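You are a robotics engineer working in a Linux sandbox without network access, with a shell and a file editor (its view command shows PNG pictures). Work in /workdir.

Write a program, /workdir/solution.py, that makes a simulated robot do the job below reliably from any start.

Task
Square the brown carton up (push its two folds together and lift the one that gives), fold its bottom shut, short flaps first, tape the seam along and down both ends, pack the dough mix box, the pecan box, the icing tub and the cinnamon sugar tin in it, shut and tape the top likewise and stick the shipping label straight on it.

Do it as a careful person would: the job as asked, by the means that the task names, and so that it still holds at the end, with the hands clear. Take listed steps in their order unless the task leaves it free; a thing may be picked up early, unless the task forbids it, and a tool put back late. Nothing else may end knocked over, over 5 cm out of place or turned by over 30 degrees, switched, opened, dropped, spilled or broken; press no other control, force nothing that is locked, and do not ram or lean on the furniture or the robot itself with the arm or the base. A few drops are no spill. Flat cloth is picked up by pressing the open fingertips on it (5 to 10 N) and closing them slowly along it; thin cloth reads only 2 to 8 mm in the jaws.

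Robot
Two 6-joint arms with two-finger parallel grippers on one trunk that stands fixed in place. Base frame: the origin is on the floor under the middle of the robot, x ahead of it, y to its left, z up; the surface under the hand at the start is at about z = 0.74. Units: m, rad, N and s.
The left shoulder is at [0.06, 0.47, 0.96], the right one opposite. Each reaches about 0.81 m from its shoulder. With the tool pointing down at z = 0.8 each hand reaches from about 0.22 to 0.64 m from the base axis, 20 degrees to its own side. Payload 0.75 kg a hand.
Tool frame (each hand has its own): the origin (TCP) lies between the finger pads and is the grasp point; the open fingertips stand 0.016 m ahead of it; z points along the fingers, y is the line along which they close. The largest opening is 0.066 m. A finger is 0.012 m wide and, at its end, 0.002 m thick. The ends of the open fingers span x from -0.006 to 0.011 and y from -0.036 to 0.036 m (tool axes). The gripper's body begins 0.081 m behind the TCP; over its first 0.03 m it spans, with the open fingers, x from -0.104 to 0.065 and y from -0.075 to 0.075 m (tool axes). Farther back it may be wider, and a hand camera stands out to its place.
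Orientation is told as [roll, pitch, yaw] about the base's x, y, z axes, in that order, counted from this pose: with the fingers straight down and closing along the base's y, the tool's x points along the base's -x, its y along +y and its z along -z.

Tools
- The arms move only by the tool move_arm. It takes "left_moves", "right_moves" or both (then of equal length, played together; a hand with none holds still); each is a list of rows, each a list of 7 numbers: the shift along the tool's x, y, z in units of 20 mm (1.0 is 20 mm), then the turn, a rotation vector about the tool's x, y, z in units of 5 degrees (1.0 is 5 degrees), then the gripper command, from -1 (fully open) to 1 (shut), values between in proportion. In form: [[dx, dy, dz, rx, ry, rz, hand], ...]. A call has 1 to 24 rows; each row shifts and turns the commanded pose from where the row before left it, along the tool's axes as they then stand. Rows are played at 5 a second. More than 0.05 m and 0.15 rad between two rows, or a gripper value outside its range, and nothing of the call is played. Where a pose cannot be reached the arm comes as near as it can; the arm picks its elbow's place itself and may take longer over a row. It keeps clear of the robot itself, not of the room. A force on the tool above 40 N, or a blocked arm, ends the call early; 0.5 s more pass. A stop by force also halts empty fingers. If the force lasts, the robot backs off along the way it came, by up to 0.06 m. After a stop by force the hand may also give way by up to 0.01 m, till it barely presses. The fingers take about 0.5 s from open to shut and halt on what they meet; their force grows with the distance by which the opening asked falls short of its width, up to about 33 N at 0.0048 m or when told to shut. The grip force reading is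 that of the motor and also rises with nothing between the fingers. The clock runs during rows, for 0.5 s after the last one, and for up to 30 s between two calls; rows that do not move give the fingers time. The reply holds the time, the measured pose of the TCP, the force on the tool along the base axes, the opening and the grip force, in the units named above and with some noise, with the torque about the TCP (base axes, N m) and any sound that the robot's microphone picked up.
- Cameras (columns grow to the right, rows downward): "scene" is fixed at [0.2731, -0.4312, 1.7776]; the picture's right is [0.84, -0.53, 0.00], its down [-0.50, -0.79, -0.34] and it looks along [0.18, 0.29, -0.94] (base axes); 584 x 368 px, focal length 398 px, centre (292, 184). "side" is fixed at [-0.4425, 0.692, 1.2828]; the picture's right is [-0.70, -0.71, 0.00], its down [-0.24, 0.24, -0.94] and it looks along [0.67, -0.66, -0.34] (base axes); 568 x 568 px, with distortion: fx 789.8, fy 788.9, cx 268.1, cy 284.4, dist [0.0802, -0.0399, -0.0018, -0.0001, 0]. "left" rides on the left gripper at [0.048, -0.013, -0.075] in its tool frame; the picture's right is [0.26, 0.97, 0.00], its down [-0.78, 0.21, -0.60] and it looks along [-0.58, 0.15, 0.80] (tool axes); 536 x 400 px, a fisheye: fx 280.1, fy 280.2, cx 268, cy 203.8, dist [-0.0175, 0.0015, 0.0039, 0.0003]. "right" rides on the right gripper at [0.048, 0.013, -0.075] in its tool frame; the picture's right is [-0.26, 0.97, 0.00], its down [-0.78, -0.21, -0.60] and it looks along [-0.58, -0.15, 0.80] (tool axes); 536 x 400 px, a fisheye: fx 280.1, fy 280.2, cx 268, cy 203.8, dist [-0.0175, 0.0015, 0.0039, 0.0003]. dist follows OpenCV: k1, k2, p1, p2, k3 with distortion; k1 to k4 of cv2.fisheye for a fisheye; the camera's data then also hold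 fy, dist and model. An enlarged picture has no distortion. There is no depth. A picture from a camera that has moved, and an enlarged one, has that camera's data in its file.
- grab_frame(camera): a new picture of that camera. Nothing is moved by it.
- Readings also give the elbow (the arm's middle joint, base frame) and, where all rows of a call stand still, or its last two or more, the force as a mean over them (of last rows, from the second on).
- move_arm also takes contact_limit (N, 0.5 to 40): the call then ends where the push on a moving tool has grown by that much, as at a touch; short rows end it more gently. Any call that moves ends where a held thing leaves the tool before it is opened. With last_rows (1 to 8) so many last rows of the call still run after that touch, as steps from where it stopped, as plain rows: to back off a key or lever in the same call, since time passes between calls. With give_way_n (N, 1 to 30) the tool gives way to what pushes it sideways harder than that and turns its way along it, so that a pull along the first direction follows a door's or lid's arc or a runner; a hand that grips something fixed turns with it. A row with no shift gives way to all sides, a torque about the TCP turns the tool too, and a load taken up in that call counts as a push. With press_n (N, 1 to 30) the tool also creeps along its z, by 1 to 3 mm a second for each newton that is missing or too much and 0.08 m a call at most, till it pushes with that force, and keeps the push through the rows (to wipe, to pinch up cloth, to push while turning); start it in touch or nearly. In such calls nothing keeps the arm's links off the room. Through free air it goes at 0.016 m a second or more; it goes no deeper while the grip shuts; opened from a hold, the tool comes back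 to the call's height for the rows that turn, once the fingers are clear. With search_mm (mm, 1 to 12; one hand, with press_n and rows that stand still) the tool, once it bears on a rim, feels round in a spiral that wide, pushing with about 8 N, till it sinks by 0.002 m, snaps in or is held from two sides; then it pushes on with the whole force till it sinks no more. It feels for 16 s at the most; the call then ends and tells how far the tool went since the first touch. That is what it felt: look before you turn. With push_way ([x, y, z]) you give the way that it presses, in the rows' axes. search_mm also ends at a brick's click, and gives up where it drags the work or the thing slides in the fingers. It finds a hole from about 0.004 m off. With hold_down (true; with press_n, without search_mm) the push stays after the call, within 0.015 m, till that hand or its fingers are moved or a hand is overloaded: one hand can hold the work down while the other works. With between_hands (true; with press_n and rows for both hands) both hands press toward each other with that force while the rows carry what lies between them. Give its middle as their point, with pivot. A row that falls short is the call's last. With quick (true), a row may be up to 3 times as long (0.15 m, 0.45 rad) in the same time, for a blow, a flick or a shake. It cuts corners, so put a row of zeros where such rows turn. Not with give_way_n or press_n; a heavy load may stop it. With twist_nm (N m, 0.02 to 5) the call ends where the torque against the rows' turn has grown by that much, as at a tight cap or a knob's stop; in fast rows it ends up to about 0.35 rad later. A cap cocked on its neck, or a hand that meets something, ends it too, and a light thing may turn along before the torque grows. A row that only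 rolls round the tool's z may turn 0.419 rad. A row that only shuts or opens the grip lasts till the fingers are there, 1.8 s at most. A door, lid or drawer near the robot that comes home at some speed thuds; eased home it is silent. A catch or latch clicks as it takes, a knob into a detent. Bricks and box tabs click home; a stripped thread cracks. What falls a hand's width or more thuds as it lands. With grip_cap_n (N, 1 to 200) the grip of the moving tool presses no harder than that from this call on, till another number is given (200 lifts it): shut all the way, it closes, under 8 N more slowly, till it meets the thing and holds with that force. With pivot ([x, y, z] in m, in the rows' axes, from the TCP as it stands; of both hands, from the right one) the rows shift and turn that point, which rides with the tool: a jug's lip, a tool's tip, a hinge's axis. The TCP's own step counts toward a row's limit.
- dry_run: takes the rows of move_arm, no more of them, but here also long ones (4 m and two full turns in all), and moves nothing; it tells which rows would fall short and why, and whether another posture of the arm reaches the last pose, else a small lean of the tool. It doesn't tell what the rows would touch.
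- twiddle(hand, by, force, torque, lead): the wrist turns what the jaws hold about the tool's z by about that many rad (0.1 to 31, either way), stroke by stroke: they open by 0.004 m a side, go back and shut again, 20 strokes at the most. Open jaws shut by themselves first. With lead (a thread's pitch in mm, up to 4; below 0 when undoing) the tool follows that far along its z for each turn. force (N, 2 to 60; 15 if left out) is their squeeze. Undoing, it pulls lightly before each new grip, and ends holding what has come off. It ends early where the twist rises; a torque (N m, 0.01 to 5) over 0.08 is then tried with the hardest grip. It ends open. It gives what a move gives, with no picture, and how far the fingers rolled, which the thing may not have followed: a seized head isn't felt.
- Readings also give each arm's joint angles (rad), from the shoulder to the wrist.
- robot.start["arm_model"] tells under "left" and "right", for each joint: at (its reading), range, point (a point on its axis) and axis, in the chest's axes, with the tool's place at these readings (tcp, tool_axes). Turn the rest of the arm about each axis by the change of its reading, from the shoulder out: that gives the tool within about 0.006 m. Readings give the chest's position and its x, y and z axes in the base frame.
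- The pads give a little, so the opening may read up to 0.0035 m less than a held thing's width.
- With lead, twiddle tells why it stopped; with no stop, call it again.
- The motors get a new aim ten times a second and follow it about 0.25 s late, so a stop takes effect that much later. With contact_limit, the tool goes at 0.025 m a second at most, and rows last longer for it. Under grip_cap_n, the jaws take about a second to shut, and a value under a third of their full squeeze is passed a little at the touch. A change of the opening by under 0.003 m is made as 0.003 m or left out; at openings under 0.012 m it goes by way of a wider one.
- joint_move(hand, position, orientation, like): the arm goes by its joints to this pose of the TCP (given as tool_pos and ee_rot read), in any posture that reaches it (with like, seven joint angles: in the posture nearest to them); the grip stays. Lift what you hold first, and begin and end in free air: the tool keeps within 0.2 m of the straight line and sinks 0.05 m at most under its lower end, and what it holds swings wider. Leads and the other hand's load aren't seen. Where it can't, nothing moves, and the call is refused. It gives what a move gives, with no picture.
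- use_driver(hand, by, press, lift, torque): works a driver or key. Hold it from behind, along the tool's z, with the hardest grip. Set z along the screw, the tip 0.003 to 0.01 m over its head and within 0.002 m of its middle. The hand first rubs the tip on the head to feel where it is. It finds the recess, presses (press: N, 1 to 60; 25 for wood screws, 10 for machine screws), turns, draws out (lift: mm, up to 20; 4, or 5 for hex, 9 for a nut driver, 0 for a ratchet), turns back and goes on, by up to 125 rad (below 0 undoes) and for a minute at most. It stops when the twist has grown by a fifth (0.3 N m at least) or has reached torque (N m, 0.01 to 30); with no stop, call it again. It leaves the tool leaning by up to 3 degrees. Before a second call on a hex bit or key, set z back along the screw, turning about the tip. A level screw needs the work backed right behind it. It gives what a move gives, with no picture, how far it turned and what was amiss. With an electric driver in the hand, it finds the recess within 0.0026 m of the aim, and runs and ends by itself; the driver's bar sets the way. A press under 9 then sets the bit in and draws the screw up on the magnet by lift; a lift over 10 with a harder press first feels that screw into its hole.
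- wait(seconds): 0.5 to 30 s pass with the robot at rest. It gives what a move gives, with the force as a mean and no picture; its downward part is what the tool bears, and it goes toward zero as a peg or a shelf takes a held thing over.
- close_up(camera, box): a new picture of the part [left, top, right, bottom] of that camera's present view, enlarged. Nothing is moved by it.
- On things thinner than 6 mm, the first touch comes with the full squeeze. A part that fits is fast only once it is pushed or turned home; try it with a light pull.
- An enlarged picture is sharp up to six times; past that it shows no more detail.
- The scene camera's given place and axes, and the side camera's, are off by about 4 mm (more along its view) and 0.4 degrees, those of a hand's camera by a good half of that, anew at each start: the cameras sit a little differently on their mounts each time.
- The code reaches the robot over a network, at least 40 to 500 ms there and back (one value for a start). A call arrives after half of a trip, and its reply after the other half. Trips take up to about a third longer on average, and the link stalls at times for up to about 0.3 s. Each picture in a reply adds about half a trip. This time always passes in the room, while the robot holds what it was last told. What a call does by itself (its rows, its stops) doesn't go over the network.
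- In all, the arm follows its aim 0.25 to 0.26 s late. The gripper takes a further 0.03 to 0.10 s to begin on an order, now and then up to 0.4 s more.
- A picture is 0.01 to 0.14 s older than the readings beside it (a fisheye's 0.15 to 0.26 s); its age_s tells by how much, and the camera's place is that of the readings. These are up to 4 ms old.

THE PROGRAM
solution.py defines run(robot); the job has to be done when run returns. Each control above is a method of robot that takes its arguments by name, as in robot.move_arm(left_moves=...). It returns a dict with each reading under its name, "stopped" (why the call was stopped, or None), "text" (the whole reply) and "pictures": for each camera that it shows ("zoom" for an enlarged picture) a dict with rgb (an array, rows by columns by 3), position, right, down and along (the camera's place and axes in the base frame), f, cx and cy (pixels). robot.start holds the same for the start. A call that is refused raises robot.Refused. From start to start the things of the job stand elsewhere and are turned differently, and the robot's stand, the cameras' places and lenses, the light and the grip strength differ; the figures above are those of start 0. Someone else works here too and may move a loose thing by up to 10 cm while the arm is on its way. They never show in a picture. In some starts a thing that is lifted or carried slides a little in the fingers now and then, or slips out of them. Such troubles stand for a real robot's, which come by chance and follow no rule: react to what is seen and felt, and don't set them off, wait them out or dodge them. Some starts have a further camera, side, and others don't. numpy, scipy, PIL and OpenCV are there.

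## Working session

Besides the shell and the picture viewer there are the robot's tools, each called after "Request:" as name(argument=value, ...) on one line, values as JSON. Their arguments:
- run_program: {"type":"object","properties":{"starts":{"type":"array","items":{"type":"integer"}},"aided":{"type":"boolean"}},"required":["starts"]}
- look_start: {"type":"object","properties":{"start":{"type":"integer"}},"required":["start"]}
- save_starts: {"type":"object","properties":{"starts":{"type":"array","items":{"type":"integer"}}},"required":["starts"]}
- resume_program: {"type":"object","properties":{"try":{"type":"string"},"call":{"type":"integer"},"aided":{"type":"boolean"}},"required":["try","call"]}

Start 0 reads:
t: 0.0
left_tool_pos: [0.3445, 0.0697, 1.0047]
left_ee_rot: [0.012, 0.011, -0.006]
left_ft_force: [0.4, -1.1, 0.7]
left_ft_torque: [-0.01, 0.02, 0.0]
left_gripper_width: 0.0661
left_finger_force: 0.2
left_joint angles: [0.951, 0.492, 0.0, 1.051, 0.002, 1.614, 0.946]
left_elbow: [0.173, 0.3119, 1.1961]
right_tool_pos: [0.3597, -0.2111, 1.0371]
right_ee_rot: [-0.009, 0.012, 0.004]
right_ft_force: [-0.8, 0.4, -0.6]
right_ft_torque: [0.0, -0.02, 0.01]
right_gripper_width: 0.0661
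right_finger_force: 0.0
right_joint angles: [0.712, 0.134, 0.0, 1.477, 0.002, 1.545, 0.707]
right_elbow: [0.135, -0.405, 1.2491]
chest position: [-0.0001, -0.0001, 0.9602]
chest axes: [[1.0, 0.0, 0.0], [0.0, 1.0, 0.0], [0.0, 0.0, 1.0]]
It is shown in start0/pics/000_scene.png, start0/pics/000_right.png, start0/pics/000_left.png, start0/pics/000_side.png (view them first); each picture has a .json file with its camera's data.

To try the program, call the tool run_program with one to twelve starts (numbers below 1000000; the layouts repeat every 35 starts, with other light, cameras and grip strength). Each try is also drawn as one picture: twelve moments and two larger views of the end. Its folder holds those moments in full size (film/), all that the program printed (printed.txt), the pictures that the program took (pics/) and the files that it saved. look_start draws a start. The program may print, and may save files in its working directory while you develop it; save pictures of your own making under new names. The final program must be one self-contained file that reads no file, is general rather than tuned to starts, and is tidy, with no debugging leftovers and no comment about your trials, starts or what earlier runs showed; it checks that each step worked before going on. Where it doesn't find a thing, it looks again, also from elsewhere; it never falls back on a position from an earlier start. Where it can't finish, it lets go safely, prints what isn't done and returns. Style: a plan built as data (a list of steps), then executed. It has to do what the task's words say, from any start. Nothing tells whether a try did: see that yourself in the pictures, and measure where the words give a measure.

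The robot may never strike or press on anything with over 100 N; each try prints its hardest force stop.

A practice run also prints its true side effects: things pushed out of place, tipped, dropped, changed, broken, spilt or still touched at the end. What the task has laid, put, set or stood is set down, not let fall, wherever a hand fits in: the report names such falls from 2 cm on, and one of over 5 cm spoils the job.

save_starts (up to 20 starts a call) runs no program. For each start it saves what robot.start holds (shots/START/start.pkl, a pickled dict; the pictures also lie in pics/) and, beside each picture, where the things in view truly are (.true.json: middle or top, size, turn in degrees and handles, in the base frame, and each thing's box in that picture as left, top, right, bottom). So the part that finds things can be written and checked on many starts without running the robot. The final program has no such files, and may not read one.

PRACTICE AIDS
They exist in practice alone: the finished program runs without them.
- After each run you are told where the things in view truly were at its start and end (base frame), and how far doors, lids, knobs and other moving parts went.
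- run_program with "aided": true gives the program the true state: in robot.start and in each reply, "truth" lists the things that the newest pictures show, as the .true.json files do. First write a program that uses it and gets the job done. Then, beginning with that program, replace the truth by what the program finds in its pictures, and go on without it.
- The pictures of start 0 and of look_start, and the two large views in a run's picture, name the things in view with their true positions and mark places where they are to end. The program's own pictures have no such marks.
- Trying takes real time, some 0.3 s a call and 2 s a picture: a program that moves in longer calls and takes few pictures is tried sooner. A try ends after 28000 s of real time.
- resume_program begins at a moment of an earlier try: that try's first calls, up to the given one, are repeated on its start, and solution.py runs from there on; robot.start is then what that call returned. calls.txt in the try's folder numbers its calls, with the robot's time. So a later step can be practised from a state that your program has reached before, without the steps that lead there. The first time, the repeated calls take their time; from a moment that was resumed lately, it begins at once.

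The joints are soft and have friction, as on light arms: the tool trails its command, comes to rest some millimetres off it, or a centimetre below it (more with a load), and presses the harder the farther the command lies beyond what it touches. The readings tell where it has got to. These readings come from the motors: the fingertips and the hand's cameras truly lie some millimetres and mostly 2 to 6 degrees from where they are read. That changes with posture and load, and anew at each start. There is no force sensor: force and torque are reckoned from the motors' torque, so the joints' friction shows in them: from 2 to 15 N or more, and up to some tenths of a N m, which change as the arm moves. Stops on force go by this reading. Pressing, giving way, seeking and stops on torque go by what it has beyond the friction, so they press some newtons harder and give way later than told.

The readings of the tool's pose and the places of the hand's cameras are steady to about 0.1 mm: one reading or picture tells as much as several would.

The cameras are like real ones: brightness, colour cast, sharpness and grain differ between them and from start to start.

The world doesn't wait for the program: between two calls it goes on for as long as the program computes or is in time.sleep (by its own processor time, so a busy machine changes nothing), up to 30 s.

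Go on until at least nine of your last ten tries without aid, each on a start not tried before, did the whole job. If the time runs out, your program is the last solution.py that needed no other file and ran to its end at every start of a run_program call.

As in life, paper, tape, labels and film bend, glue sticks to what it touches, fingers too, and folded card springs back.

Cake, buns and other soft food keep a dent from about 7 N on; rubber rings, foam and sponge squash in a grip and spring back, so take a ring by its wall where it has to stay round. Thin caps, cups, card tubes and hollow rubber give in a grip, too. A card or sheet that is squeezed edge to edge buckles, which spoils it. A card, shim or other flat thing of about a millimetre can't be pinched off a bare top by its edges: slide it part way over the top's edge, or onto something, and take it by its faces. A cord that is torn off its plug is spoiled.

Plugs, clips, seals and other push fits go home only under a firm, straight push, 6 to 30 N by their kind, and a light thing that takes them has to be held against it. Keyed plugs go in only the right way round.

```bash
cd /workdir; ls -laR . | head -60; nproc; free -g; python3 -c "import numpy, scipy, cv2, PIL; print(numpy.__version__, scipy.__version__, cv2.__version__, PIL.__version__)"; python3 --version
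```

```text
.:
total 16
drwxr-xr-x  4 agent agent 4096 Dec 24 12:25 .
drwxr-xr-x 22 root  root  4096 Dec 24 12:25 ..
drwxr-xr-x  2 agent agent 4096 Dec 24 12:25 pics
drwxr-xr-x  3 agent agent 4096 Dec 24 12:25 start0

./pics:
total 8
drwxr-xr-x 2 agent agent 4096 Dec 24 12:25 .
drwxr-xr-x 4 agent agent 4096 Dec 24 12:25 ..

./start0:
total 12
drwxr-xr-x 3 agent agent 4096 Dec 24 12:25 .
drwxr-xr-x 4 agent agent 4096 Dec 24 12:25 ..
drwxr-xr-x 2 agent agent 4096 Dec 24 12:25 pics

./start0/pics:
total 1424
drwxr-xr-x 2 agent agent   4096 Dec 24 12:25 .
drwxr-xr-x 3 agent agent   4096 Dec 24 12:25 ..
-rw-r--r-- 1 agent agent    272 Jan  1  1970 000_left.json
-rw-r--r-- 1 agent agent 300422 Jan  1  1970 000_left.png
-rw-r--r-- 1 agent agent    273 Jan  1  1970 000_right.json
-rw-r--r-- 1 agent agent 299831 Jan  1  1970 000_right.png
-rw-r--r-- 1 agent agent    198 Jan  1  1970 000_scene.json
-rw-r--r-- 1 agent agent 315996 Jan  1  1970 000_scene.png
-rw-r--r-- 1 agent agent    278 Jan  1  1970 000_side.json
-rw-r--r-- 1 agent agent 504650 Jan  1  1970 000_side.png
2
               total        used        free      shared  buff/cache   available
Mem:               3           0           3           0           0           3
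Swap:              0           0           0
2.3.5 1.16.1 4.12.0 12.3.0
Python 3.13.15
```

View /workdir/start0/pics/000_scene.png

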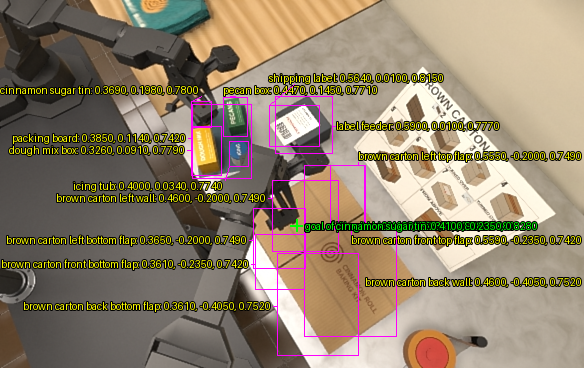

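View /workdir/start0/pics/000_side.png

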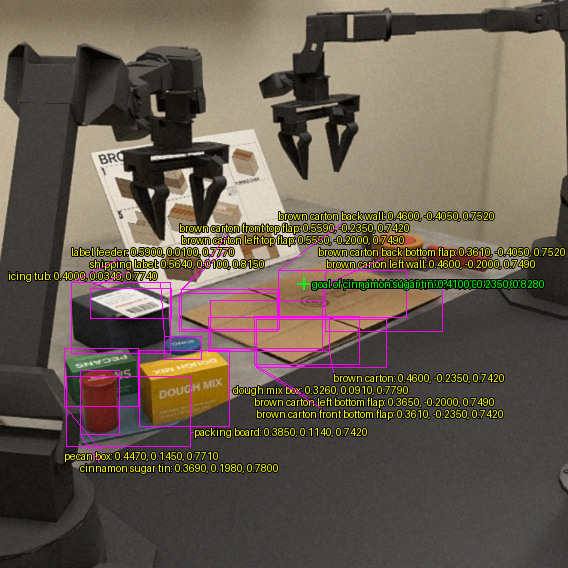

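View /workdir/start0/pics/000_left.png

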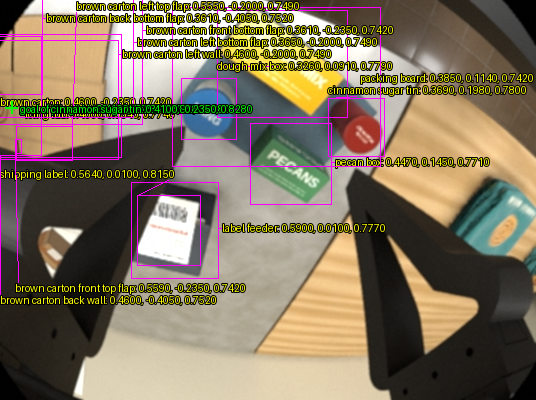

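View /workdir/start0/pics/000_right.png

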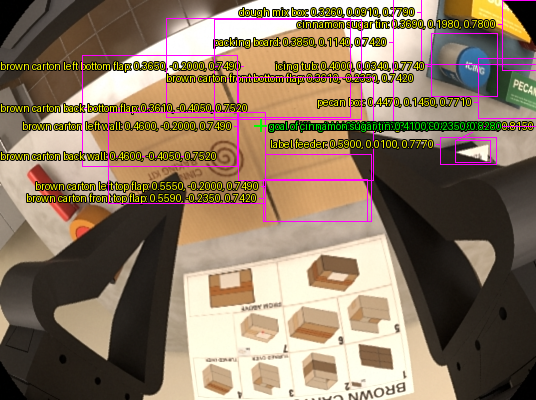

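Request:
save_starts(starts=[0,1,2,3,4,5,6,7,8,9,10,11,12,13,14,15,16,17,18,19])

```text
shots/0: start.pkl, pics/000_scene.true.json, pics/000_right.true.json, pics/000_left.true.json, pics/000_side.true.json
shots/1: start.pkl, pics/000_scene.true.json, pics/000_right.true.json, pics/000_left.true.json, pics/000_side.true.json
shots/2: start.pkl, pics/000_scene.true.json, pics/000_right.true.json, pics/000_left.true.json, pics/000_side.true.json
shots/3: start.pkl, pics/000_scene.true.json, pics/000_right.true.json, pics/000_left.true.json, pics/000_side.true.json
shots/4: start.pkl, pics/000_scene.true.json, pics/000_right.true.json, pics/000_left.true.json, pics/000_side.true.json
shots/5: start.pkl, pics/000_scene.true.json, pics/000_right.true.json, pics/000_left.true.json, pics/000_side.true.json
shots/6: start.pkl, pics/000_scene.true.json, pics/000_right.true.json, pics/000_left.true.json, pics/000_side.true.json
shots/7: start.pkl, pics/000_scene.true.json, pics/000_right.true.json, pics/000_left.true.json, pics/000_side.true.json
shots/8: start.pkl, pics/000_scene.true.json, pics/000_right.true.json, pics/000_left.true.json, pics/000_side.true.json
shots/9: start.pkl, pics/000_scene.true.json, pics/000_right.true.json, pics/000_left.true.json, pics/000_side.true.json
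shots/10: start.pkl, pics/000_scene.true.json, pics/000_right.true.json, pics/000_left.true.json, pics/000_side.true.json
shots/11: start.pkl, pics/000_scene.true.json, pics/000_right.true.json, pics/000_left.true.json, pics/000_side.true.json
shots/12: start.pkl, pics/000_scene.true.json, pics/000_right.true.json, pics/000_left.true.json, pics/000_side.true.json
shots/13: start.pkl, pics/000_scene.true.json, pics/000_right.true.json, pics/000_left.true.json, pics/000_side.true.json
shots/14: start.pkl, pics/000_scene.true.json, pics/000_right.true.json, pics/000_left.true.json, pics/000_side.true.json
shots/15: start.pkl, pics/000_scene.true.json, pics/000_right.true.json, pics/000_left.true.json, pics/000_side.true.json
shots/16: start.pkl, pics/000_scene.true.json, pics/000_right.true.json, pics/000_left.true.json, pics/000_side.true.json
shots/17: start.pkl, pics/000_scene.true.json, pics/000_right.true.json, pics/000_left.true.json, pics/000_side.true.json
shots/18: start.pkl, pics/000_scene.true.json, pics/000_right.true.json, pics/000_left.true.json, pics/000_side.true.json
shots/19: start.pkl, pics/000_scene.true.json, pics/000_right.true.json, pics/000_left.true.json, pics/000_side.true.json
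```

```bash
cd /workdir; cat start0/pics/*.json; ls shots shots/0 shots/0/*
```

```text
{"position": [0.298, 0.0564, 1.079], "right": [-0.2508, 0.9679, 0.0135], "down": [0.7821, 0.1944, 0.5922], "along": [0.5706, 0.1591, -0.8057], "f": 280.1, "cx": 268.0, "cy": 203.8, "fy": 280.2, "dist": [-0.0175, 0.0015, 0.0039, 0.0003], "model": "fisheye", "age_s": 0.179}{"position": [0.3123, -0.1985, 1.112], "right": [0.2529, 0.9674, -0.0114], "down": [0.783, -0.1977, 0.5898], "along": [0.5684, -0.158, -0.8074], "f": 280.1, "cx": 268.0, "cy": 203.8, "fy": 280.2, "dist": [-0.0175, 0.0015, 0.0039, 0.0003], "model": "fisheye", "age_s": 0.19}{"position": [0.2731, -0.4312, 1.7776], "right": [0.845, -0.5347, 0.0], "down": [-0.5026, -0.7943, -0.3415], "along": [0.1826, 0.2885, -0.9399], "f": 397.6, "cx": 292.0, "cy": 184.0, "age_s": 0.122}{"position": [-0.4425, 0.692, 1.2828], "right": [-0.7038, -0.7104, 0.0], "down": [-0.242, 0.2398, -0.9402], "along": [0.6679, -0.6617, -0.3407], "f": 789.8, "cx": 268.1, "cy": 284.4, "fy": 788.9, "dist": [0.0802, -0.0399, -0.0018, -0.0001, 0], "model": "radial", "age_s": 0.113}shots/0/start.pkl

shots:
0
1
10
11
12
13
14
15
16
17
18
19
2
3
4
5
6
7
8
9

shots/0:
pics
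start.pkl

shots/0/pics:
000_left.json
000_left.png
000_left.true.json
000_right.json
000_right.png
000_right.true.json
000_scene.json
000_scene.png
000_scene.true.json
000_side.json
000_side.png
000_side.true.json
```

```bash
cd /workdir; cat shots/0/pics/000_scene.true.json | python3 -c "
import json,sys
d=json.load(sys.stdin)
print(type(d))
for x in (d if isinstance(d,list) else d.items()): print(x)
"; python3 -c "
import pickle
d=pickle.load(open('shots/0/start.pkl','rb'))
for k,v in d.items():
    if k!='pictures': print(k,':',v)
print({k:list(v.keys()) for k,v in d['pictures'].items()})
"
```

```text
<class 'dict'>
('time_s', 0.0)
('things', [{'name': 'brown carton', 'centre': [0.46, -0.235, 0.742], 'size': [0.24, 0.111, 0.004], 'yaw': -90.0, 'tilt': 0, 'foot_top_z': [0.74, 0.743]}, {'name': 'dough mix box', 'centre': [0.326, 0.091, 0.779], 'size': [0.11, 0.052, 0.068], 'yaw': 71.0, 'tilt': 0, 'foot_top_z': [0.745, 0.813], 'box': [191, 126, 221, 175]}, {'name': 'brown carton inside', 'top': [0.41, -0.235, 0.828], 'size': [0.228, 0.158], 'yaw': -90.0}, {'name': 'pecan box', 'centre': [0.447, 0.145, 0.771], 'size': [0.09, 0.046, 0.052], 'yaw': 71.0, 'tilt': 0, 'foot_top_z': [0.745, 0.797], 'box': [223, 97, 247, 136]}, {'name': 'icing tub', 'centre': [0.4, 0.034, 0.774], 'size': [0.054, 0.054, 0.058], 'yaw': 68.0, 'tilt': 0, 'foot_top_z': [0.745, 0.803], 'box': [229, 141, 248, 166]}, {'name': 'cinnamon sugar tin', 'centre': [0.369, 0.198, 0.78], 'size': [0.046, 0.046, 0.07], 'yaw': 68.0, 'tilt': 0, 'foot_top_z': [0.745, 0.815], 'box': [191, 101, 211, 127]}, {'name': 'shipping label', 'centre': [0.564, 0.01, 0.815], 'size': [0.076, 0.114, 0.0], 'yaw': -90.0, 'tilt': 0, 'foot_top_z': [0.814, 0.816], 'box': [269, 105, 319, 146]}, {'name': 'packing board', 'centre': [0.385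, 0.114, 0.742], 'size': [0.21, 0.16, 0.005], 'yaw': 68.0, 'tilt': 0, 'foot_top_z': [0.74, 0.745], 'box': [192, 104, 251, 178]}, {'name': 'brown carton left bottom flap', 'centre': [0.365, -0.2, 0.749], 'handles': [[0.33, -0.227, 0.75]], 'moves': 'turns', 'axis': [0.0, -1.0, 0.03], 'pivot': [0.408, -0.2, 0.749], 'now': 0.0, 'shut_open': [90.0, 0.0], 'box': [253, 208, 305, 268]}, {'name': 'brown carton front bottom flap', 'centre': [0.361, -0.235, 0.742], 'handles': [[0.326, -0.196, 0.742]], 'moves': 'turns', 'axis': [0.0, 1.0, 0.0], 'pivot': [0.404, -0.235, 0.742], 'now': 0.0, 'shut_open': [90.0, 0.0], 'box': [255, 234, 304, 289]}, {'name': 'brown carton left wall', 'centre': [0.46, -0.2, 0.749], 'moves': 'turns', 'axis': [-1.0, 0.0, 0.0], 'pivot': [0.46, -0.285, 0.75], 'now': 2.0, 'shut_open': [90.0, 0.0], 'box': [272, 180, 338, 251]}, {'name': 'label feeder', 'centre': [0.59, 0.01, 0.777], 'size': [0.12, 0.118, 0.075], 'yaw': -90.0, 'tilt': 0, 'foot_top_z': [0.74, 0.815], 'box': [275, 96, 332, 153]}, {'name': 'brown carton back bottom flap', 'centre': [0.361, -0.405, 0.752], 'handles': [[0.326, -0.444, 0.752]], 'moves': 'turns', 'axis': [0.0, -1.0, 0.0], 'pivot': [0.404, -0.405, 0.752], 'now': 0.0, 'shut_open': [90.0, 0.0], 'box': [277, 253, 358, 355]}, {'name': 'brown carton left top flap', 'centre': [0.555, -0.2, 0.749], 'handles': [[0.59, -0.2, 0.749]], 'moves': 'turns', 'axis': [0.0, 1.0, -0.03], 'pivot': [0.512, -0.2, 0.749], 'now': 0.0, 'shut_open': [90.0, 0.0], 'box': [304, 165, 364, 228]}, {'name': 'brown carton front top flap', 'centre': [0.559, -0.235, 0.742], 'handles': [[0.594, -0.235, 0.742]], 'moves': 'turns', 'axis': [0.0, -1.0, 0.0], 'pivot': [0.516, -0.235, 0.742], 'now': 0.0, 'shut_open': [90.0, 0.0], 'box': [330, 165, 365, 229]}, {'name': 'brown carton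 back wall', 'centre': [0.46, -0.405, 0.752], 'moves': 'turns', 'axis': [-1.0, 0.0, 0.0], 'pivot': [0.46, -0.525, 0.75], 'now': 178.0, 'shut_open': [90.0, 0.0], 'box': [304, 229, 396, 336]}])
stopped : None
text : t: 0.0
left_tool_pos: [0.3445, 0.0697, 1.0047]
left_ee_rot: [0.012, 0.011, -0.006]
left_ft_force: [0.4, -1.1, 0.7]
left_ft_torque: [-0.01, 0.02, 0.0]
left_gripper_width: 0.0661
left_finger_force: 0.2
left_joint angles: [0.951, 0.492, 0.0, 1.051, 0.002, 1.614, 0.946]
left_elbow: [0.173, 0.3119, 1.1961]
right_tool_pos: [0.3597, -0.2111, 1.0371]
right_ee_rot: [-0.009, 0.012, 0.004]
right_ft_force: [-0.8, 0.4, -0.6]
right_ft_torque: [0.0, -0.02, 0.01]
right_gripper_width: 0.0661
right_finger_force: 0.0
right_joint angles: [0.712, 0.134, 0.0, 1.477, 0.002, 1.545, 0.707]
right_elbow: [0.135, -0.405, 1.2491]
chest position: [-0.0001, -0.0001, 0.9602]
chest axes: [[1.0, 0.0, 0.0], [0.0, 1.0, 0.0], [0.0, 0.0, 1.0]]
t : 0.0
left_tool_pos : [0.3445, 0.0697, 1.0047]
left_ee_rot : [0.012, 0.011, -0.006]
left_ft_force : [0.4, -1.1, 0.7]
left_ft_torque : [-0.01, 0.02, 0.0]
left_gripper_width : 0.0661
left_finger_force : 0.2
left_joint angles : [0.951, 0.492, 0.0, 1.051, 0.002, 1.614, 0.946]
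left_elbow : [0.173, 0.3119, 1.1961]
right_tool_pos : [0.3597, -0.2111, 1.0371]
right_ee_rot : [-0.009, 0.012, 0.004]
right_ft_force : [-0.8, 0.4, -0.6]
right_ft_torque : [0.0, -0.02, 0.01]
right_gripper_width : 0.0661
right_finger_force : 0.0
right_joint angles : [0.712, 0.134, 0.0, 1.477, 0.002, 1.545, 0.707]
right_elbow : [0.135, -0.405, 1.2491]
chest position : [-0.0001, -0.0001, 0.9602]
chest axes : [[1.0, 0.0, 0.0], [0.0, 1.0, 0.0], [0.0, 0.0, 1.0]]
arm_model : {'left': {'at': [0.95208, 0.49253, 0.0, 1.05086, 0.00209, 1.61391, 0.94597], 'range': [[-3.05433, 3.05433], [-1.81514, 1.22173], [0.0, 0.0], [0.03491, 3.10669], [-3.05433, 3.05433], [-1.8326, 2.19911], [-3.05433, 3.05433]], 'point': [[0.06, 0.47, -0.0481], [0.06, 0.47, 0.0], [0.06, 0.47, 0.0], [0.1727, 0.3117, 0.2362], [0.2887, 0.1488, 0.2417], [0.3467, 0.0674, 0.2444], [0.3455, 0.0686, 0.1397]], 'axis': [[0.0, 0.0, -1.0], [0.8146, 0.58, 0.0], [0.0, 0.0, 0.0], [0.8146, 0.58, 0.0], [-0.5798, 0.8143, -0.0274], [0.8146, 0.58, -0.0021], [0.0108, -0.0116, 0.9999]], 'slides': [False, False, False, False, False, False, False], 'tcp': [0.3446, 0.0697, 0.0447], 'tool_axes': [[-0.9999, 0.0052, 0.0101], [0.0054, 0.9999, 0.0116], [-0.01, 0.0116, -0.9999]]}, 'right': {'at': [0.71175, 0.13509, 0.0, 1.47725, 0.00175, 1.54497, 0.70773], 'range': [[-3.05433, 3.05433], [-1.81514, 1.22173], [0.0, 0.0], [0.03491, 3.10669], [-3.05433, 3.05433], [-1.8326, 2.19911], [-3.05433, 3.05433]], 'point': [[0.06, -0.47, -0.048], [0.06, -0.47, 0.0], [0.06, -0.47, 0.0], [0.1353, -0.4051, 0.2893], [0.2866, -0.2746, 0.281], [0.3622, -0.2093, 0.2768], [0.3609, -0.2102, 0.1721]], 'axis': [[0.0, 0.0, 1.0], [-0.6532, 0.7572, 0.0], [0.0, 0.0, 0.0], [-0.6532, 0.7572, 0.0], [0.7566, 0.6526, -0.0415], [-0.6531, 0.7573, 0.0018], [-0.0131, -0.0089, -0.9999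]], 'slides': [False, False, False, False, False, False, False], 'tcp': [0.3597, -0.2111, 0.0771], 'tool_axes': [[-0.9999, -0.0031, 0.0123], [-0.0032, 1.0, -0.0089], [-0.0123, -0.0089, -0.9999]]}}
{'scene': ['position', 'right', 'down', 'along', 'f', 'cx', 'cy', 'age_s', 'rgb'], 'right': ['position', 'right', 'down', 'along', 'f', 'cx', 'cy', 'fy', 'dist', 'model', 'age_s', 'rgb'], 'left': ['position', 'right', 'down', 'along', 'f', 'cx', 'cy', 'fy', 'dist', 'model', 'age_s', 'rgb'], 'side': ['position', 'right', 'down', 'along', 'f', 'cx', 'cy', 'fy', 'dist', 'model', 'age_s', 'rgb']}
```

```bash
cd /workdir; mkdir -p tmp; python3 -c "
from PIL import Image
W,H=584,368
for n,rng in enumerate([range(0,9),range(9,18)]):
    im=Image.new('RGB',(W*3,H*3))
    for i,s in enumerate(rng):
        im.paste(Image.open(f'shots/{s}/pics/000_scene.png').resize((W,H)),((i%3)*W,(i//3)*H))
    im.save(f'tmp/m{n}.png')
for s in range(20): print(Image.open(f'shots/{s}/pics/000_scene.png').size)
"
```

```text
(584, 368)
(584, 368)
(584, 368)
(584, 368)
(584, 368)
(584, 368)
(584, 368)
(584, 368)
(584, 368)
(584, 368)
(584, 368)
(584, 368)
(584, 368)
(584, 368)
(584, 368)
(584, 368)
(584, 368)
(584, 368)
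(584, 368)
(584, 368)
```

View /workdir/tmp/m0.png

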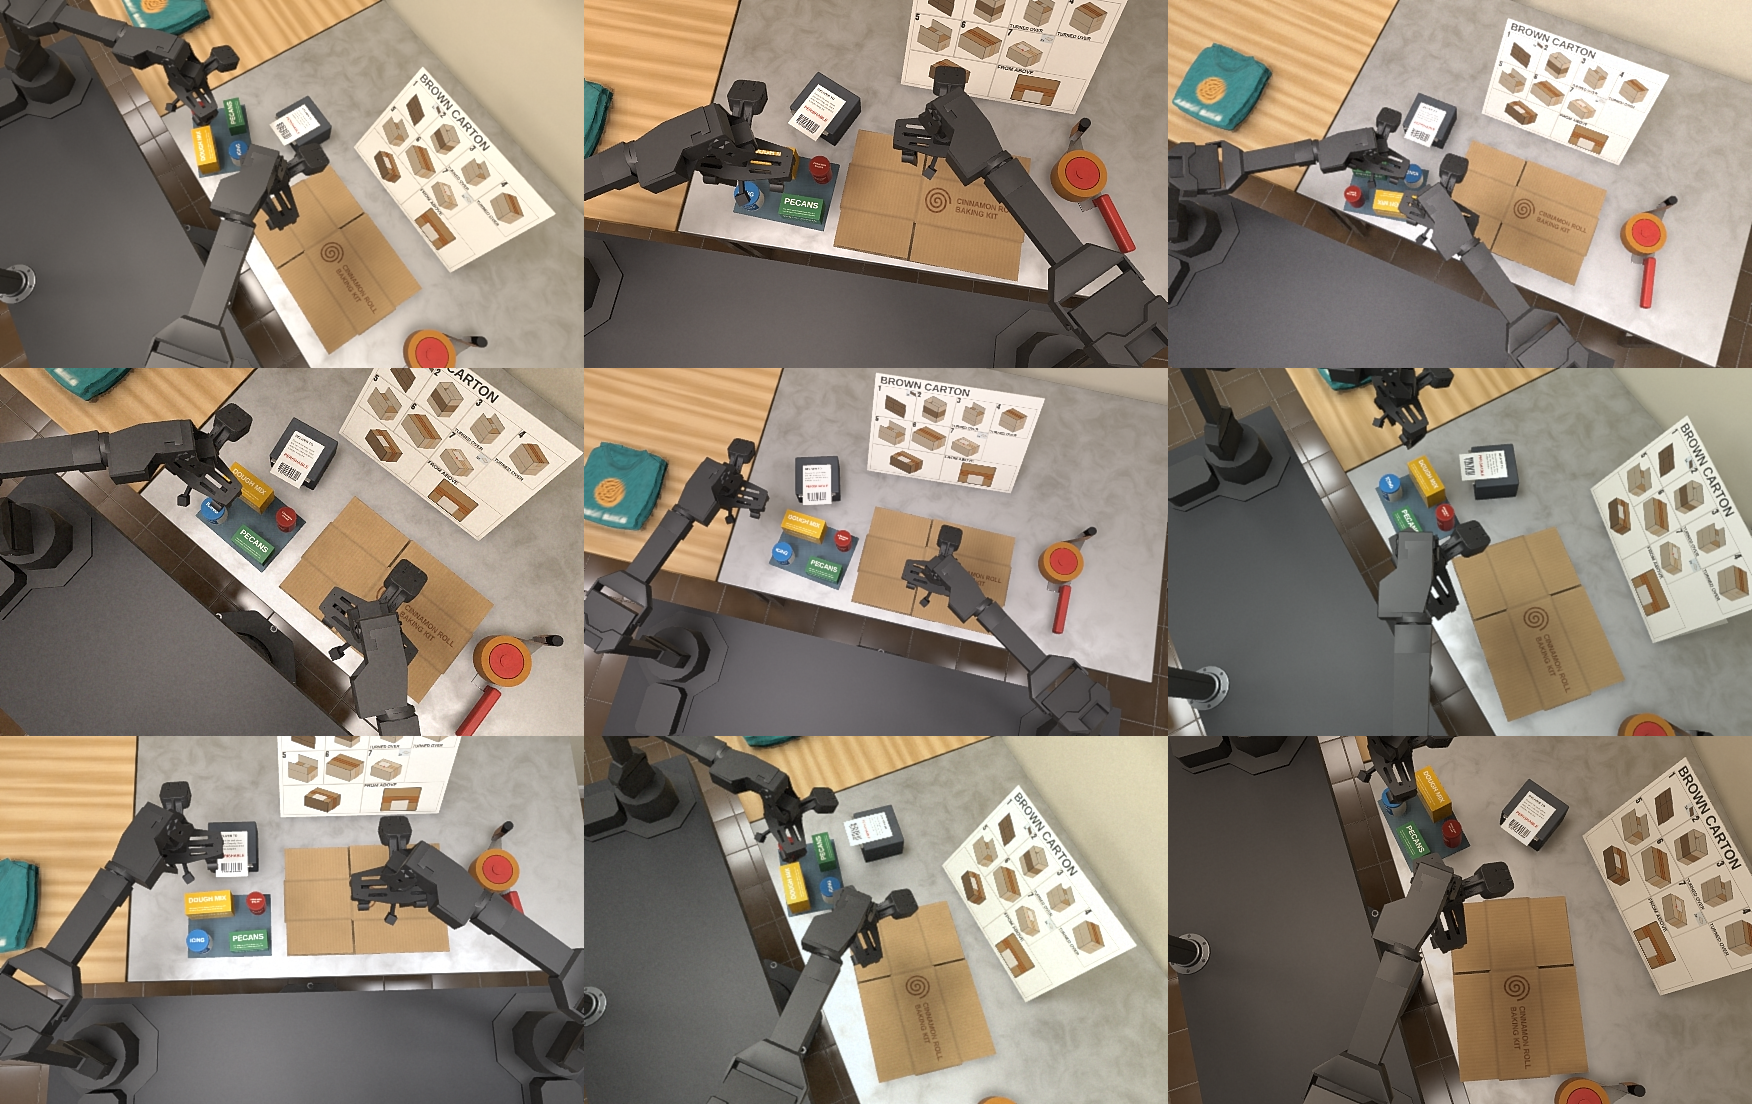

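Request:
save_starts(starts=[20,21,22,23,24,25,26,27,28,29,30,31,32,33,34])

```text
shots/20: start.pkl, pics/000_scene.true.json, pics/000_right.true.json, pics/000_left.true.json, pics/000_side.true.json
shots/21: start.pkl, pics/000_scene.true.json, pics/000_right.true.json, pics/000_left.true.json, pics/000_side.true.json
shots/22: start.pkl, pics/000_scene.true.json, pics/000_right.true.json, pics/000_left.true.json, pics/000_side.true.json
shots/23: start.pkl, pics/000_scene.true.json, pics/000_right.true.json, pics/000_left.true.json, pics/000_side.true.json
shots/24: start.pkl, pics/000_scene.true.json, pics/000_right.true.json, pics/000_left.true.json, pics/000_side.true.json
shots/25: start.pkl, pics/000_scene.true.json, pics/000_right.true.json, pics/000_left.true.json, pics/000_side.true.json
shots/26: start.pkl, pics/000_scene.true.json, pics/000_right.true.json, pics/000_left.true.json, pics/000_side.true.json
shots/27: start.pkl, pics/000_scene.true.json, pics/000_right.true.json, pics/000_left.true.json, pics/000_side.true.json
shots/28: start.pkl, pics/000_scene.true.json, pics/000_right.true.json, pics/000_left.true.json, pics/000_side.true.json
shots/29: start.pkl, pics/000_scene.true.json, pics/000_right.true.json, pics/000_left.true.json, pics/000_side.true.json
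shots/30: start.pkl, pics/000_scene.true.json, pics/000_right.true.json, pics/000_left.true.json, pics/000_side.true.json
shots/31: start.pkl, pics/000_scene.true.json, pics/000_right.true.json, pics/000_left.true.json, pics/000_side.true.json
shots/32: start.pkl, pics/000_scene.true.json, pics/000_right.true.json, pics/000_left.true.json, pics/000_side.true.json
shots/33: start.pkl, pics/000_scene.true.json, pics/000_right.true.json, pics/000_left.true.json, pics/000_side.true.json
shots/34: start.pkl, pics/000_scene.true.json, pics/000_right.true.json, pics/000_left.true.json, pics/000_side.true.json
```

```bash
cd /workdir; cat > tmp/dump.py <<'E'
import json,glob,pickle,sys
def things(s):
    T={}
    for f in glob.glob(f'shots/{s}/pics/*.true.json'):
        for t in json.load(open(f))['things']:
            T[t['name']]=t
    return T
if __name__=='__main__':
    for s in [1,2]:
        for k,t in things(s).items():
            t=dict(t); t.pop('box',None); print(t)
        print()
    for s in range(35):
        T=things(s)
        d=pickle.load(open(f'shots/{s}/start.pkl','rb'))
        o=f'{s} '
        for n in ['brown carton','tape gun','label feeder','packing board']:
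            if n in T: o+=f"{n[:6]} {T[n]['centre']} {T[n]['yaw']} | "
        print(o, T['brown carton']['size'] if 'brown carton' in T else None, list(d['pictures'].keys()))
E
python3 tmp/dump.py
```

```text
{'name': 'brown carton', 'centre': [0.374, -0.141, 0.742], 'size': [0.24, 0.111, 0.004], 'yaw': -92.0, 'tilt': 0, 'foot_top_z': [0.74, 0.743]}
{'name': 'dough mix box', 'centre': [0.4, 0.148, 0.779], 'size': [0.11, 0.052, 0.068], 'yaw': -90.0, 'tilt': 0, 'foot_top_z': [0.745, 0.813]}
{'name': 'brown carton inside', 'top': [0.324, -0.14, 0.828], 'size': [0.228, 0.158], 'yaw': -92.0}
{'name': 'pecan box', 'centre': [0.303, 0.058, 0.771], 'size': [0.09, 0.046, 0.052], 'yaw': -90.0, 'tilt': 0, 'foot_top_z': [0.745, 0.797]}
{'name': 'icing tub', 'centre': [0.311, 0.178, 0.774], 'size': [0.054, 0.054, 0.058], 'yaw': -93.0, 'tilt': 0, 'foot_top_z': [0.745, 0.803]}
{'name': 'cinnamon sugar tin', 'centre': [0.393, 0.033, 0.78], 'size': [0.046, 0.046, 0.07], 'yaw': -93.0, 'tilt': 0, 'foot_top_z': [0.745, 0.815]}
{'name': 'shipping label', 'centre': [0.515, 0.062, 0.815], 'size': [0.076, 0.114, 0.0], 'yaw': -115.0, 'tilt': 0, 'foot_top_z': [0.814, 0.816]}
{'name': 'brown carton left wall', 'centre': [0.375, -0.106, 0.749], 'moves': 'turns', 'axis': [-1.0, 0.03, 0.0], 'pivot': [0.372, -0.191, 0.75], 'now': 2.0, 'shut_open': [90.0, 0.0]}
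{'name': 'brown carton back wall', 'centre': [0.368, -0.311, 0.752], 'moves': 'turns', 'axis': [-1.0, 0.03, 0.0], 'pivot': [0.364, -0.431, 0.75], 'now': 178.0, 'shut_open': [90.0, 0.0]}
{'name': 'brown carton front bottom flap', 'centre': [0.275, -0.138, 0.742], 'handles': [[0.241, -0.098, 0.742]], 'moves': 'turns', 'axis': [0.03, 1.0, 0.0], 'pivot': [0.318, -0.14, 0.742], 'now': 0.0, 'shut_open': [90.0, 0.0]}
{'name': 'brown carton left bottom flap', 'centre': [0.28, -0.103, 0.749], 'handles': [[0.244, -0.129, 0.75]], 'moves': 'turns', 'axis': [-0.03, -1.0, 0.03], 'pivot': [0.323, -0.105, 0.749], 'now': 0.0, 'shut_open': [90.0, 0.0]}
{'name': 'brown carton front top flap', 'centre': [0.473, -0.145, 0.742], 'handles': [[0.507, -0.146, 0.742]], 'moves': 'turns', 'axis': [-0.03, -1.0, 0.0], 'pivot': [0.429, -0.143, 0.742], 'now': 0.0, 'shut_open': [90.0, 0.0]}
{'name': 'brown carton left top flap', 'centre': [0.47, -0.109, 0.749], 'handles': [[0.505, -0.111, 0.749]], 'moves': 'turns', 'axis': [0.03, 1.0, -0.03], 'pivot': [0.427, -0.108, 0.749], 'now': 0.0, 'shut_open': [90.0, 0.0]}
{'name': 'brown carton back bottom flap', 'centre': [0.269, -0.308, 0.752], 'handles': [[0.233, -0.346, 0.752]], 'moves': 'turns', 'axis': [-0.03, -1.0, 0.0], 'pivot': [0.313, -0.309, 0.752], 'now': 0.0, 'shut_open': [90.0, 0.0]}
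{'name': 'brown carton back top flap', 'centre': [0.467, -0.315, 0.752], 'handles': [[0.502, -0.316, 0.752]], 'moves': 'turns', 'axis': [0.03, 1.0, 0.0], 'pivot': [0.424, -0.313, 0.752], 'now': 0.0, 'shut_open': [90.0, 0.0]}
{'name': 'brown carton right wall', 'centre': [0.367, -0.347, 0.745], 'moves': 'turns', 'axis': [-1.0, 0.03, 0.0], 'pivot': [0.37, -0.261, 0.743], 'now': 2.0, 'shut_open': [90.0, 0.0]}

{'name': 'brown carton', 'centre': [0.46, -0.185, 0.742], 'size': [0.24, 0.111, 0.004], 'yaw': -90.0, 'tilt': 0, 'foot_top_z': [0.74, 0.743]}
{'name': 'dough mix box', 'centre': [0.332, 0.044, 0.779], 'size': [0.11, 0.052, 0.068], 'yaw': 105.0, 'tilt': 0, 'foot_top_z': [0.745, 0.813]}
{'name': 'brown carton inside', 'top': [0.41, -0.185, 0.828], 'size': [0.228, 0.158], 'yaw': -90.0}
{'name': 'pecan box', 'centre': [0.402, 0.156, 0.771], 'size': [0.09, 0.046, 0.052], 'yaw': 105.0, 'tilt': 0, 'foot_top_z': [0.745, 0.797]}
{'name': 'icing tub', 'centre': [0.425, 0.039, 0.774], 'size': [0.054, 0.054, 0.058], 'yaw': 102.0, 'tilt': 0, 'foot_top_z': [0.745, 0.803]}
{'name': 'cinnamon sugar tin', 'centre': [0.308, 0.157, 0.78], 'size': [0.046, 0.046, 0.07], 'yaw': 102.0, 'tilt': 0, 'foot_top_z': [0.745, 0.815]}
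{'name': 'shipping label', 'centre': [0.564, 0.06, 0.815], 'size': [0.076, 0.114, 0.0], 'yaw': -90.0, 'tilt': 0, 'foot_top_z': [0.814, 0.816]}
{'name': 'packing board', 'centre': [0.368, 0.096, 0.742], 'size': [0.21, 0.16, 0.005], 'yaw': 102.0, 'tilt': 0, 'foot_top_z': [0.74, 0.745]}
{'name': 'label feeder', 'centre': [0.59, 0.06, 0.777], 'size': [0.12, 0.118, 0.075], 'yaw': -90.0, 'tilt': 0, 'foot_top_z': [0.74, 0.815]}
{'name': 'brown carton left bottom flap', 'centre': [0.365, -0.15, 0.749], 'handles': [[0.33, -0.177, 0.75]], 'moves': 'turns', 'axis': [0.0, -1.0, 0.03], 'pivot': [0.408, -0.15, 0.749], 'now': 0.0, 'shut_open': [90.0, 0.0]}
{'name': 'brown carton left wall', 'centre': [0.46, -0.15, 0.749], 'moves': 'turns', 'axis': [-1.0, 0.0, 0.0], 'pivot': [0.46, -0.235, 0.75], 'now': 2.0, 'shut_open': [90.0, 0.0]}
{'name': 'brown carton front bottom flap', 'centre': [0.361, -0.185, 0.742], 'handles': [[0.326, -0.146, 0.742]], 'moves': 'turns', 'axis': [0.0, 1.0, 0.0], 'pivot': [0.404, -0.185, 0.742], 'now': 0.0, 'shut_open': [90.0, 0.0]}
{'name': 'brown carton left top flap', 'centre': [0.555, -0.15, 0.749], 'handles': [[0.59, -0.15, 0.749]], 'moves': 'turns', 'axis': [0.0, 1.0, -0.03], 'pivot': [0.512, -0.15, 0.749], 'now': 0.0, 'shut_open': [90.0, 0.0]}
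{'name': 'brown carton front top flap', 'centre': [0.559, -0.185, 0.742], 'handles': [[0.594, -0.185, 0.742]], 'moves': 'turns', 'axis': [0.0, -1.0, 0.0], 'pivot': [0.516, -0.185, 0.742], 'now': 0.0, 'shut_open': [90.0, 0.0]}
{'name': 'brown carton back bottom flap', 'centre': [0.361, -0.355, 0.752], 'handles': [[0.326, -0.394, 0.752]], 'moves': 'turns', 'axis': [0.0, -1.0, 0.0], 'pivot': [0.404, -0.355, 0.752], 'now': 0.0, 'shut_open': [90.0, 0.0]}
{'name': 'brown carton right bottom flap', 'centre': [0.365, -0.39, 0.745], 'handles': [[0.33, -0.363, 0.744]], 'moves': 'turns', 'axis': [0.0, 1.0, -0.03], 'pivot': [0.408, -0.39, 0.745], 'now': -0.0, 'shut_open': [90.0, 0.0]}

0 brown  [0.46, -0.235, 0.742] -90.0 | label  [0.59, 0.01, 0.777] -90.0 | packin [0.385, 0.114, 0.742] 68.0 |  [0.24, 0.111, 0.004] ['scene', 'right', 'left', 'side']
1 brown  [0.374, -0.141, 0.742] -92.0 |  [0.24, 0.111, 0.004] ['scene', 'right', 'left', 'side']
2 brown  [0.46, -0.185, 0.742] -90.0 | label  [0.59, 0.06, 0.777] -90.0 | packin [0.368, 0.096, 0.742] 102.0 |  [0.24, 0.111, 0.004] ['scene', 'right', 'left', 'side']
3 brown  [0.457, -0.083, 0.742] -89.0 | label  [0.582, 0.186, 0.777] -80.0 | packin [0.394, 0.187, 0.742] -90.0 |  [0.24, 0.111, 0.004] ['scene', 'right', 'left', 'side']
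4 brown  [0.435, -0.012, 0.742] -91.0 |  [0.24, 0.111, 0.004] ['scene', 'right', 'left', 'side']
5 brown  [0.501, -0.125, 0.742] -102.0 | label  [0.595, 0.162, 0.777] -115.0 | packin [0.384, 0.185, 0.742] -95.0 |  [0.24, 0.111, 0.004] ['scene', 'right', 'left', 'side']
6 brown  [0.41, -0.035, 0.742] -90.0 | label  [0.54, 0.21, 0.777] -90.0 | packin [0.35, 0.225, 0.742] -90.0 |  [0.24, 0.111, 0.004] ['scene', 'right', 'left', 'side']
7 brown  [0.516, -0.155, 0.742] -101.0 | label  [0.579, 0.178, 0.777] -98.0 | packin [0.37, 0.147, 0.742] 79.0 |  [0.24, 0.111, 0.004] ['scene', 'right', 'left', 'side']
8 brown  [0.467, -0.194, 0.742] -104.0 | label  [0.617, 0.09, 0.777] -56.0 | packin [0.364, 0.172, 0.742] -82.0 |  [0.24, 0.111, 0.004] ['scene', 'right', 'left', 'side']
9 brown  [0.472, -0.148, 0.742] -85.0 | packin [0.45, 0.212, 0.742] -81.0 |  [0.24, 0.111, 0.004] ['scene', 'right', 'left', 'side']
10 packin [0.346, 0.122, 0.742] 79.0 |  None ['scene', 'right', 'left', 'side']
11 brown  [0.41, -0.135, 0.742] -90.0 | label  [0.54, 0.11, 0.777] -90.0 | packin [0.375, 0.102, 0.742] -85.0 |  [0.24, 0.111, 0.004] ['scene', 'right', 'left', 'side']
12 brown  [0.453, -0.168, 0.742] -105.0 | label  [0.535, 0.113, 0.777] -75.0 | packin [0.345, 0.104, 0.742] -94.0 |  [0.24, 0.111, 0.004] ['scene', 'right', 'left', 'side']
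13 brown  [0.442, -0.15, 0.742] -77.0 | label  [0.625, 0.119, 0.777] -87.0 | packin [0.435, 0.221, 0.742] 2.0 |  [0.24, 0.111, 0.004] ['scene', 'right', 'left', 'side']
14 brown  [0.376, -0.228, 0.742] -73.0 | label  [0.547, 0.064, 0.777] -97.0 | packin [0.383, 0.121, 0.742] -87.0 |  [0.24, 0.111, 0.004] ['scene', 'right', 'left', 'side']
15 brown  [0.41, -0.185, 0.742] -90.0 | packin [0.35, 0.075, 0.742] -90.0 |  [0.24, 0.111, 0.004] ['scene', 'right', 'left', 'side']
16 brown  [0.431, -0.074, 0.742] -81.0 | label  [0.629, 0.171, 0.777] -82.0 | packin [0.406, 0.289, 0.742] 80.0 |  [0.24, 0.111, 0.004] ['scene', 'right', 'left', 'side']
17 brown  [0.46, -0.085, 0.742] -90.0 | label  [0.59, 0.16, 0.777] -90.0 | packin [0.378, 0.225, 0.742] 99.0 |  [0.24, 0.111, 0.004] ['scene', 'right', 'left', 'side']
18 brown  [0.449, -0.265, 0.742] -95.0 | packin [0.389, 0.086, 0.742] -179.0 |  [0.24, 0.111, 0.004] ['scene', 'right', 'left', 'side']
19 packin [0.412, 0.161, 0.742] 92.0 |  None ['scene', 'right', 'left', 'side']
20 brown  [0.431, -0.182, 0.742] -85.0 | label  [0.58, 0.044, 0.777] -99.0 | packin [0.374, 0.117, 0.742] 76.0 |  [0.24, 0.111, 0.004] ['scene', 'right', 'left', 'side']
21 brown  [0.373, -0.06, 0.742] -79.0 | packin [0.352, 0.252, 0.742] 113.0 |  [0.24, 0.111, 0.004] ['scene', 'right', 'left', 'side']
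22 brown  [0.421, -0.211, 0.742] -68.0 | packin [0.383, 0.176, 0.742] 72.0 |  [0.24, 0.111, 0.004] ['scene', 'right', 'left', 'side']
23 packin [0.348, 0.204, 0.742] 112.0 |  None ['scene', 'right', 'left', 'side']
24 brown  [0.382, -0.01, 0.742] -92.0 | packin [0.361, 0.323, 0.742] -75.0 |  [0.24, 0.111, 0.004] ['scene', 'right', 'left', 'side']
25 brown  [0.404, -0.153, 0.742] -103.0 | label  [0.544, 0.097, 0.777] -80.0 | packin [0.362, 0.142, 0.742] -84.0 |  [0.24, 0.111, 0.004] ['scene', 'right', 'left', 'side']
26 brown  [0.466, -0.108, 0.742] -98.0 | packin [0.354, 0.184, 0.742] -81.0 |  [0.24, 0.111, 0.004] ['scene', 'right', 'left', 'side']
27 brown  [0.51, -0.035, 0.742] -90.0 | label  [0.64, 0.21, 0.777] -90.0 | packin [0.455, 0.258, 0.742] -93.0 |  [0.24, 0.111, 0.004] ['scene', 'right', 'left', 'side']
28 brown  [0.431, -0.168, 0.742] -100.0 | label  [0.559, 0.118, 0.777] -90.0 | packin [0.382, 0.16, 0.742] -104.0 |  [0.24, 0.111, 0.004] ['scene', 'right', 'left', 'side']
29 brown  [0.473, -0.179, 0.742] -96.0 | label  [0.568, 0.129, 0.777] -65.0 | packin [0.389, 0.162, 0.742] 89.0 |  [0.24, 0.111, 0.004] ['scene', 'right', 'left', 'side']
30  None ['scene', 'right', 'left', 'side']
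31 brown  [0.495, -0.218, 0.742] -68.0 | label  [0.607, 0.025, 0.777] -86.0 | packin [0.406, 0.145, 0.742] 106.0 |  [0.24, 0.111, 0.004] ['scene', 'right', 'left', 'side']
32 brown  [0.357, -0.199, 0.742] -85.0 | packin [0.342, 0.159, 0.742] 85.0 |  [0.24, 0.111, 0.004] ['scene', 'right', 'left', 'side']
33 label  [0.59, 0.11, 0.777] -90.0 | packin [0.397, 0.199, 0.742] 10.0 |  None ['scene', 'right', 'left', 'side']
34 brown  [0.46, -0.224, 0.742] -85.0 | label  [0.603, 0.103, 0.777] -114.0 | packin [0.39, 0.092, 0.742] 3.0 |  [0.24, 0.111, 0.004] ['scene', 'right', 'left', 'side']
```

```bash
cd /workdir; cat > solution.py <<'E'
import numpy as np
def run(robot):
    s=robot.start
    print([ (t['name']) for t in s.get('truth',[])] if isinstance(s.get('truth'),list) else s.get('truth'))
    r=robot.move_arm(left_moves=[[0.5,1.5,-0.3,0,0,0,-1]]*8,right_moves=[[0.5,-1.5,-0.3,0,0,0,-1]]*8)
    print(r['text']); print(r.keys()); print(r['pictures'].keys())
    r=robot.grab_frame(camera='scene')
    print(r['text']); print(r.keys())
    for b in [[290,0,540,160],[290,0,400,70],[380,0,490,70],[280,50,390,120],[380,50,490,120],[440,130,584,280],[190,70,290,160],[250,120,450,280]]:
        r=robot.close_up(camera='scene',box=b)
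        print(r['text'], r['pictures']['zoom']['rgb'].shape)
    r=robot.grab_frame(camera='side')
    r=robot.close_up(camera='side',box=[300,180,568,400])
E
```

```text
(no output)
```

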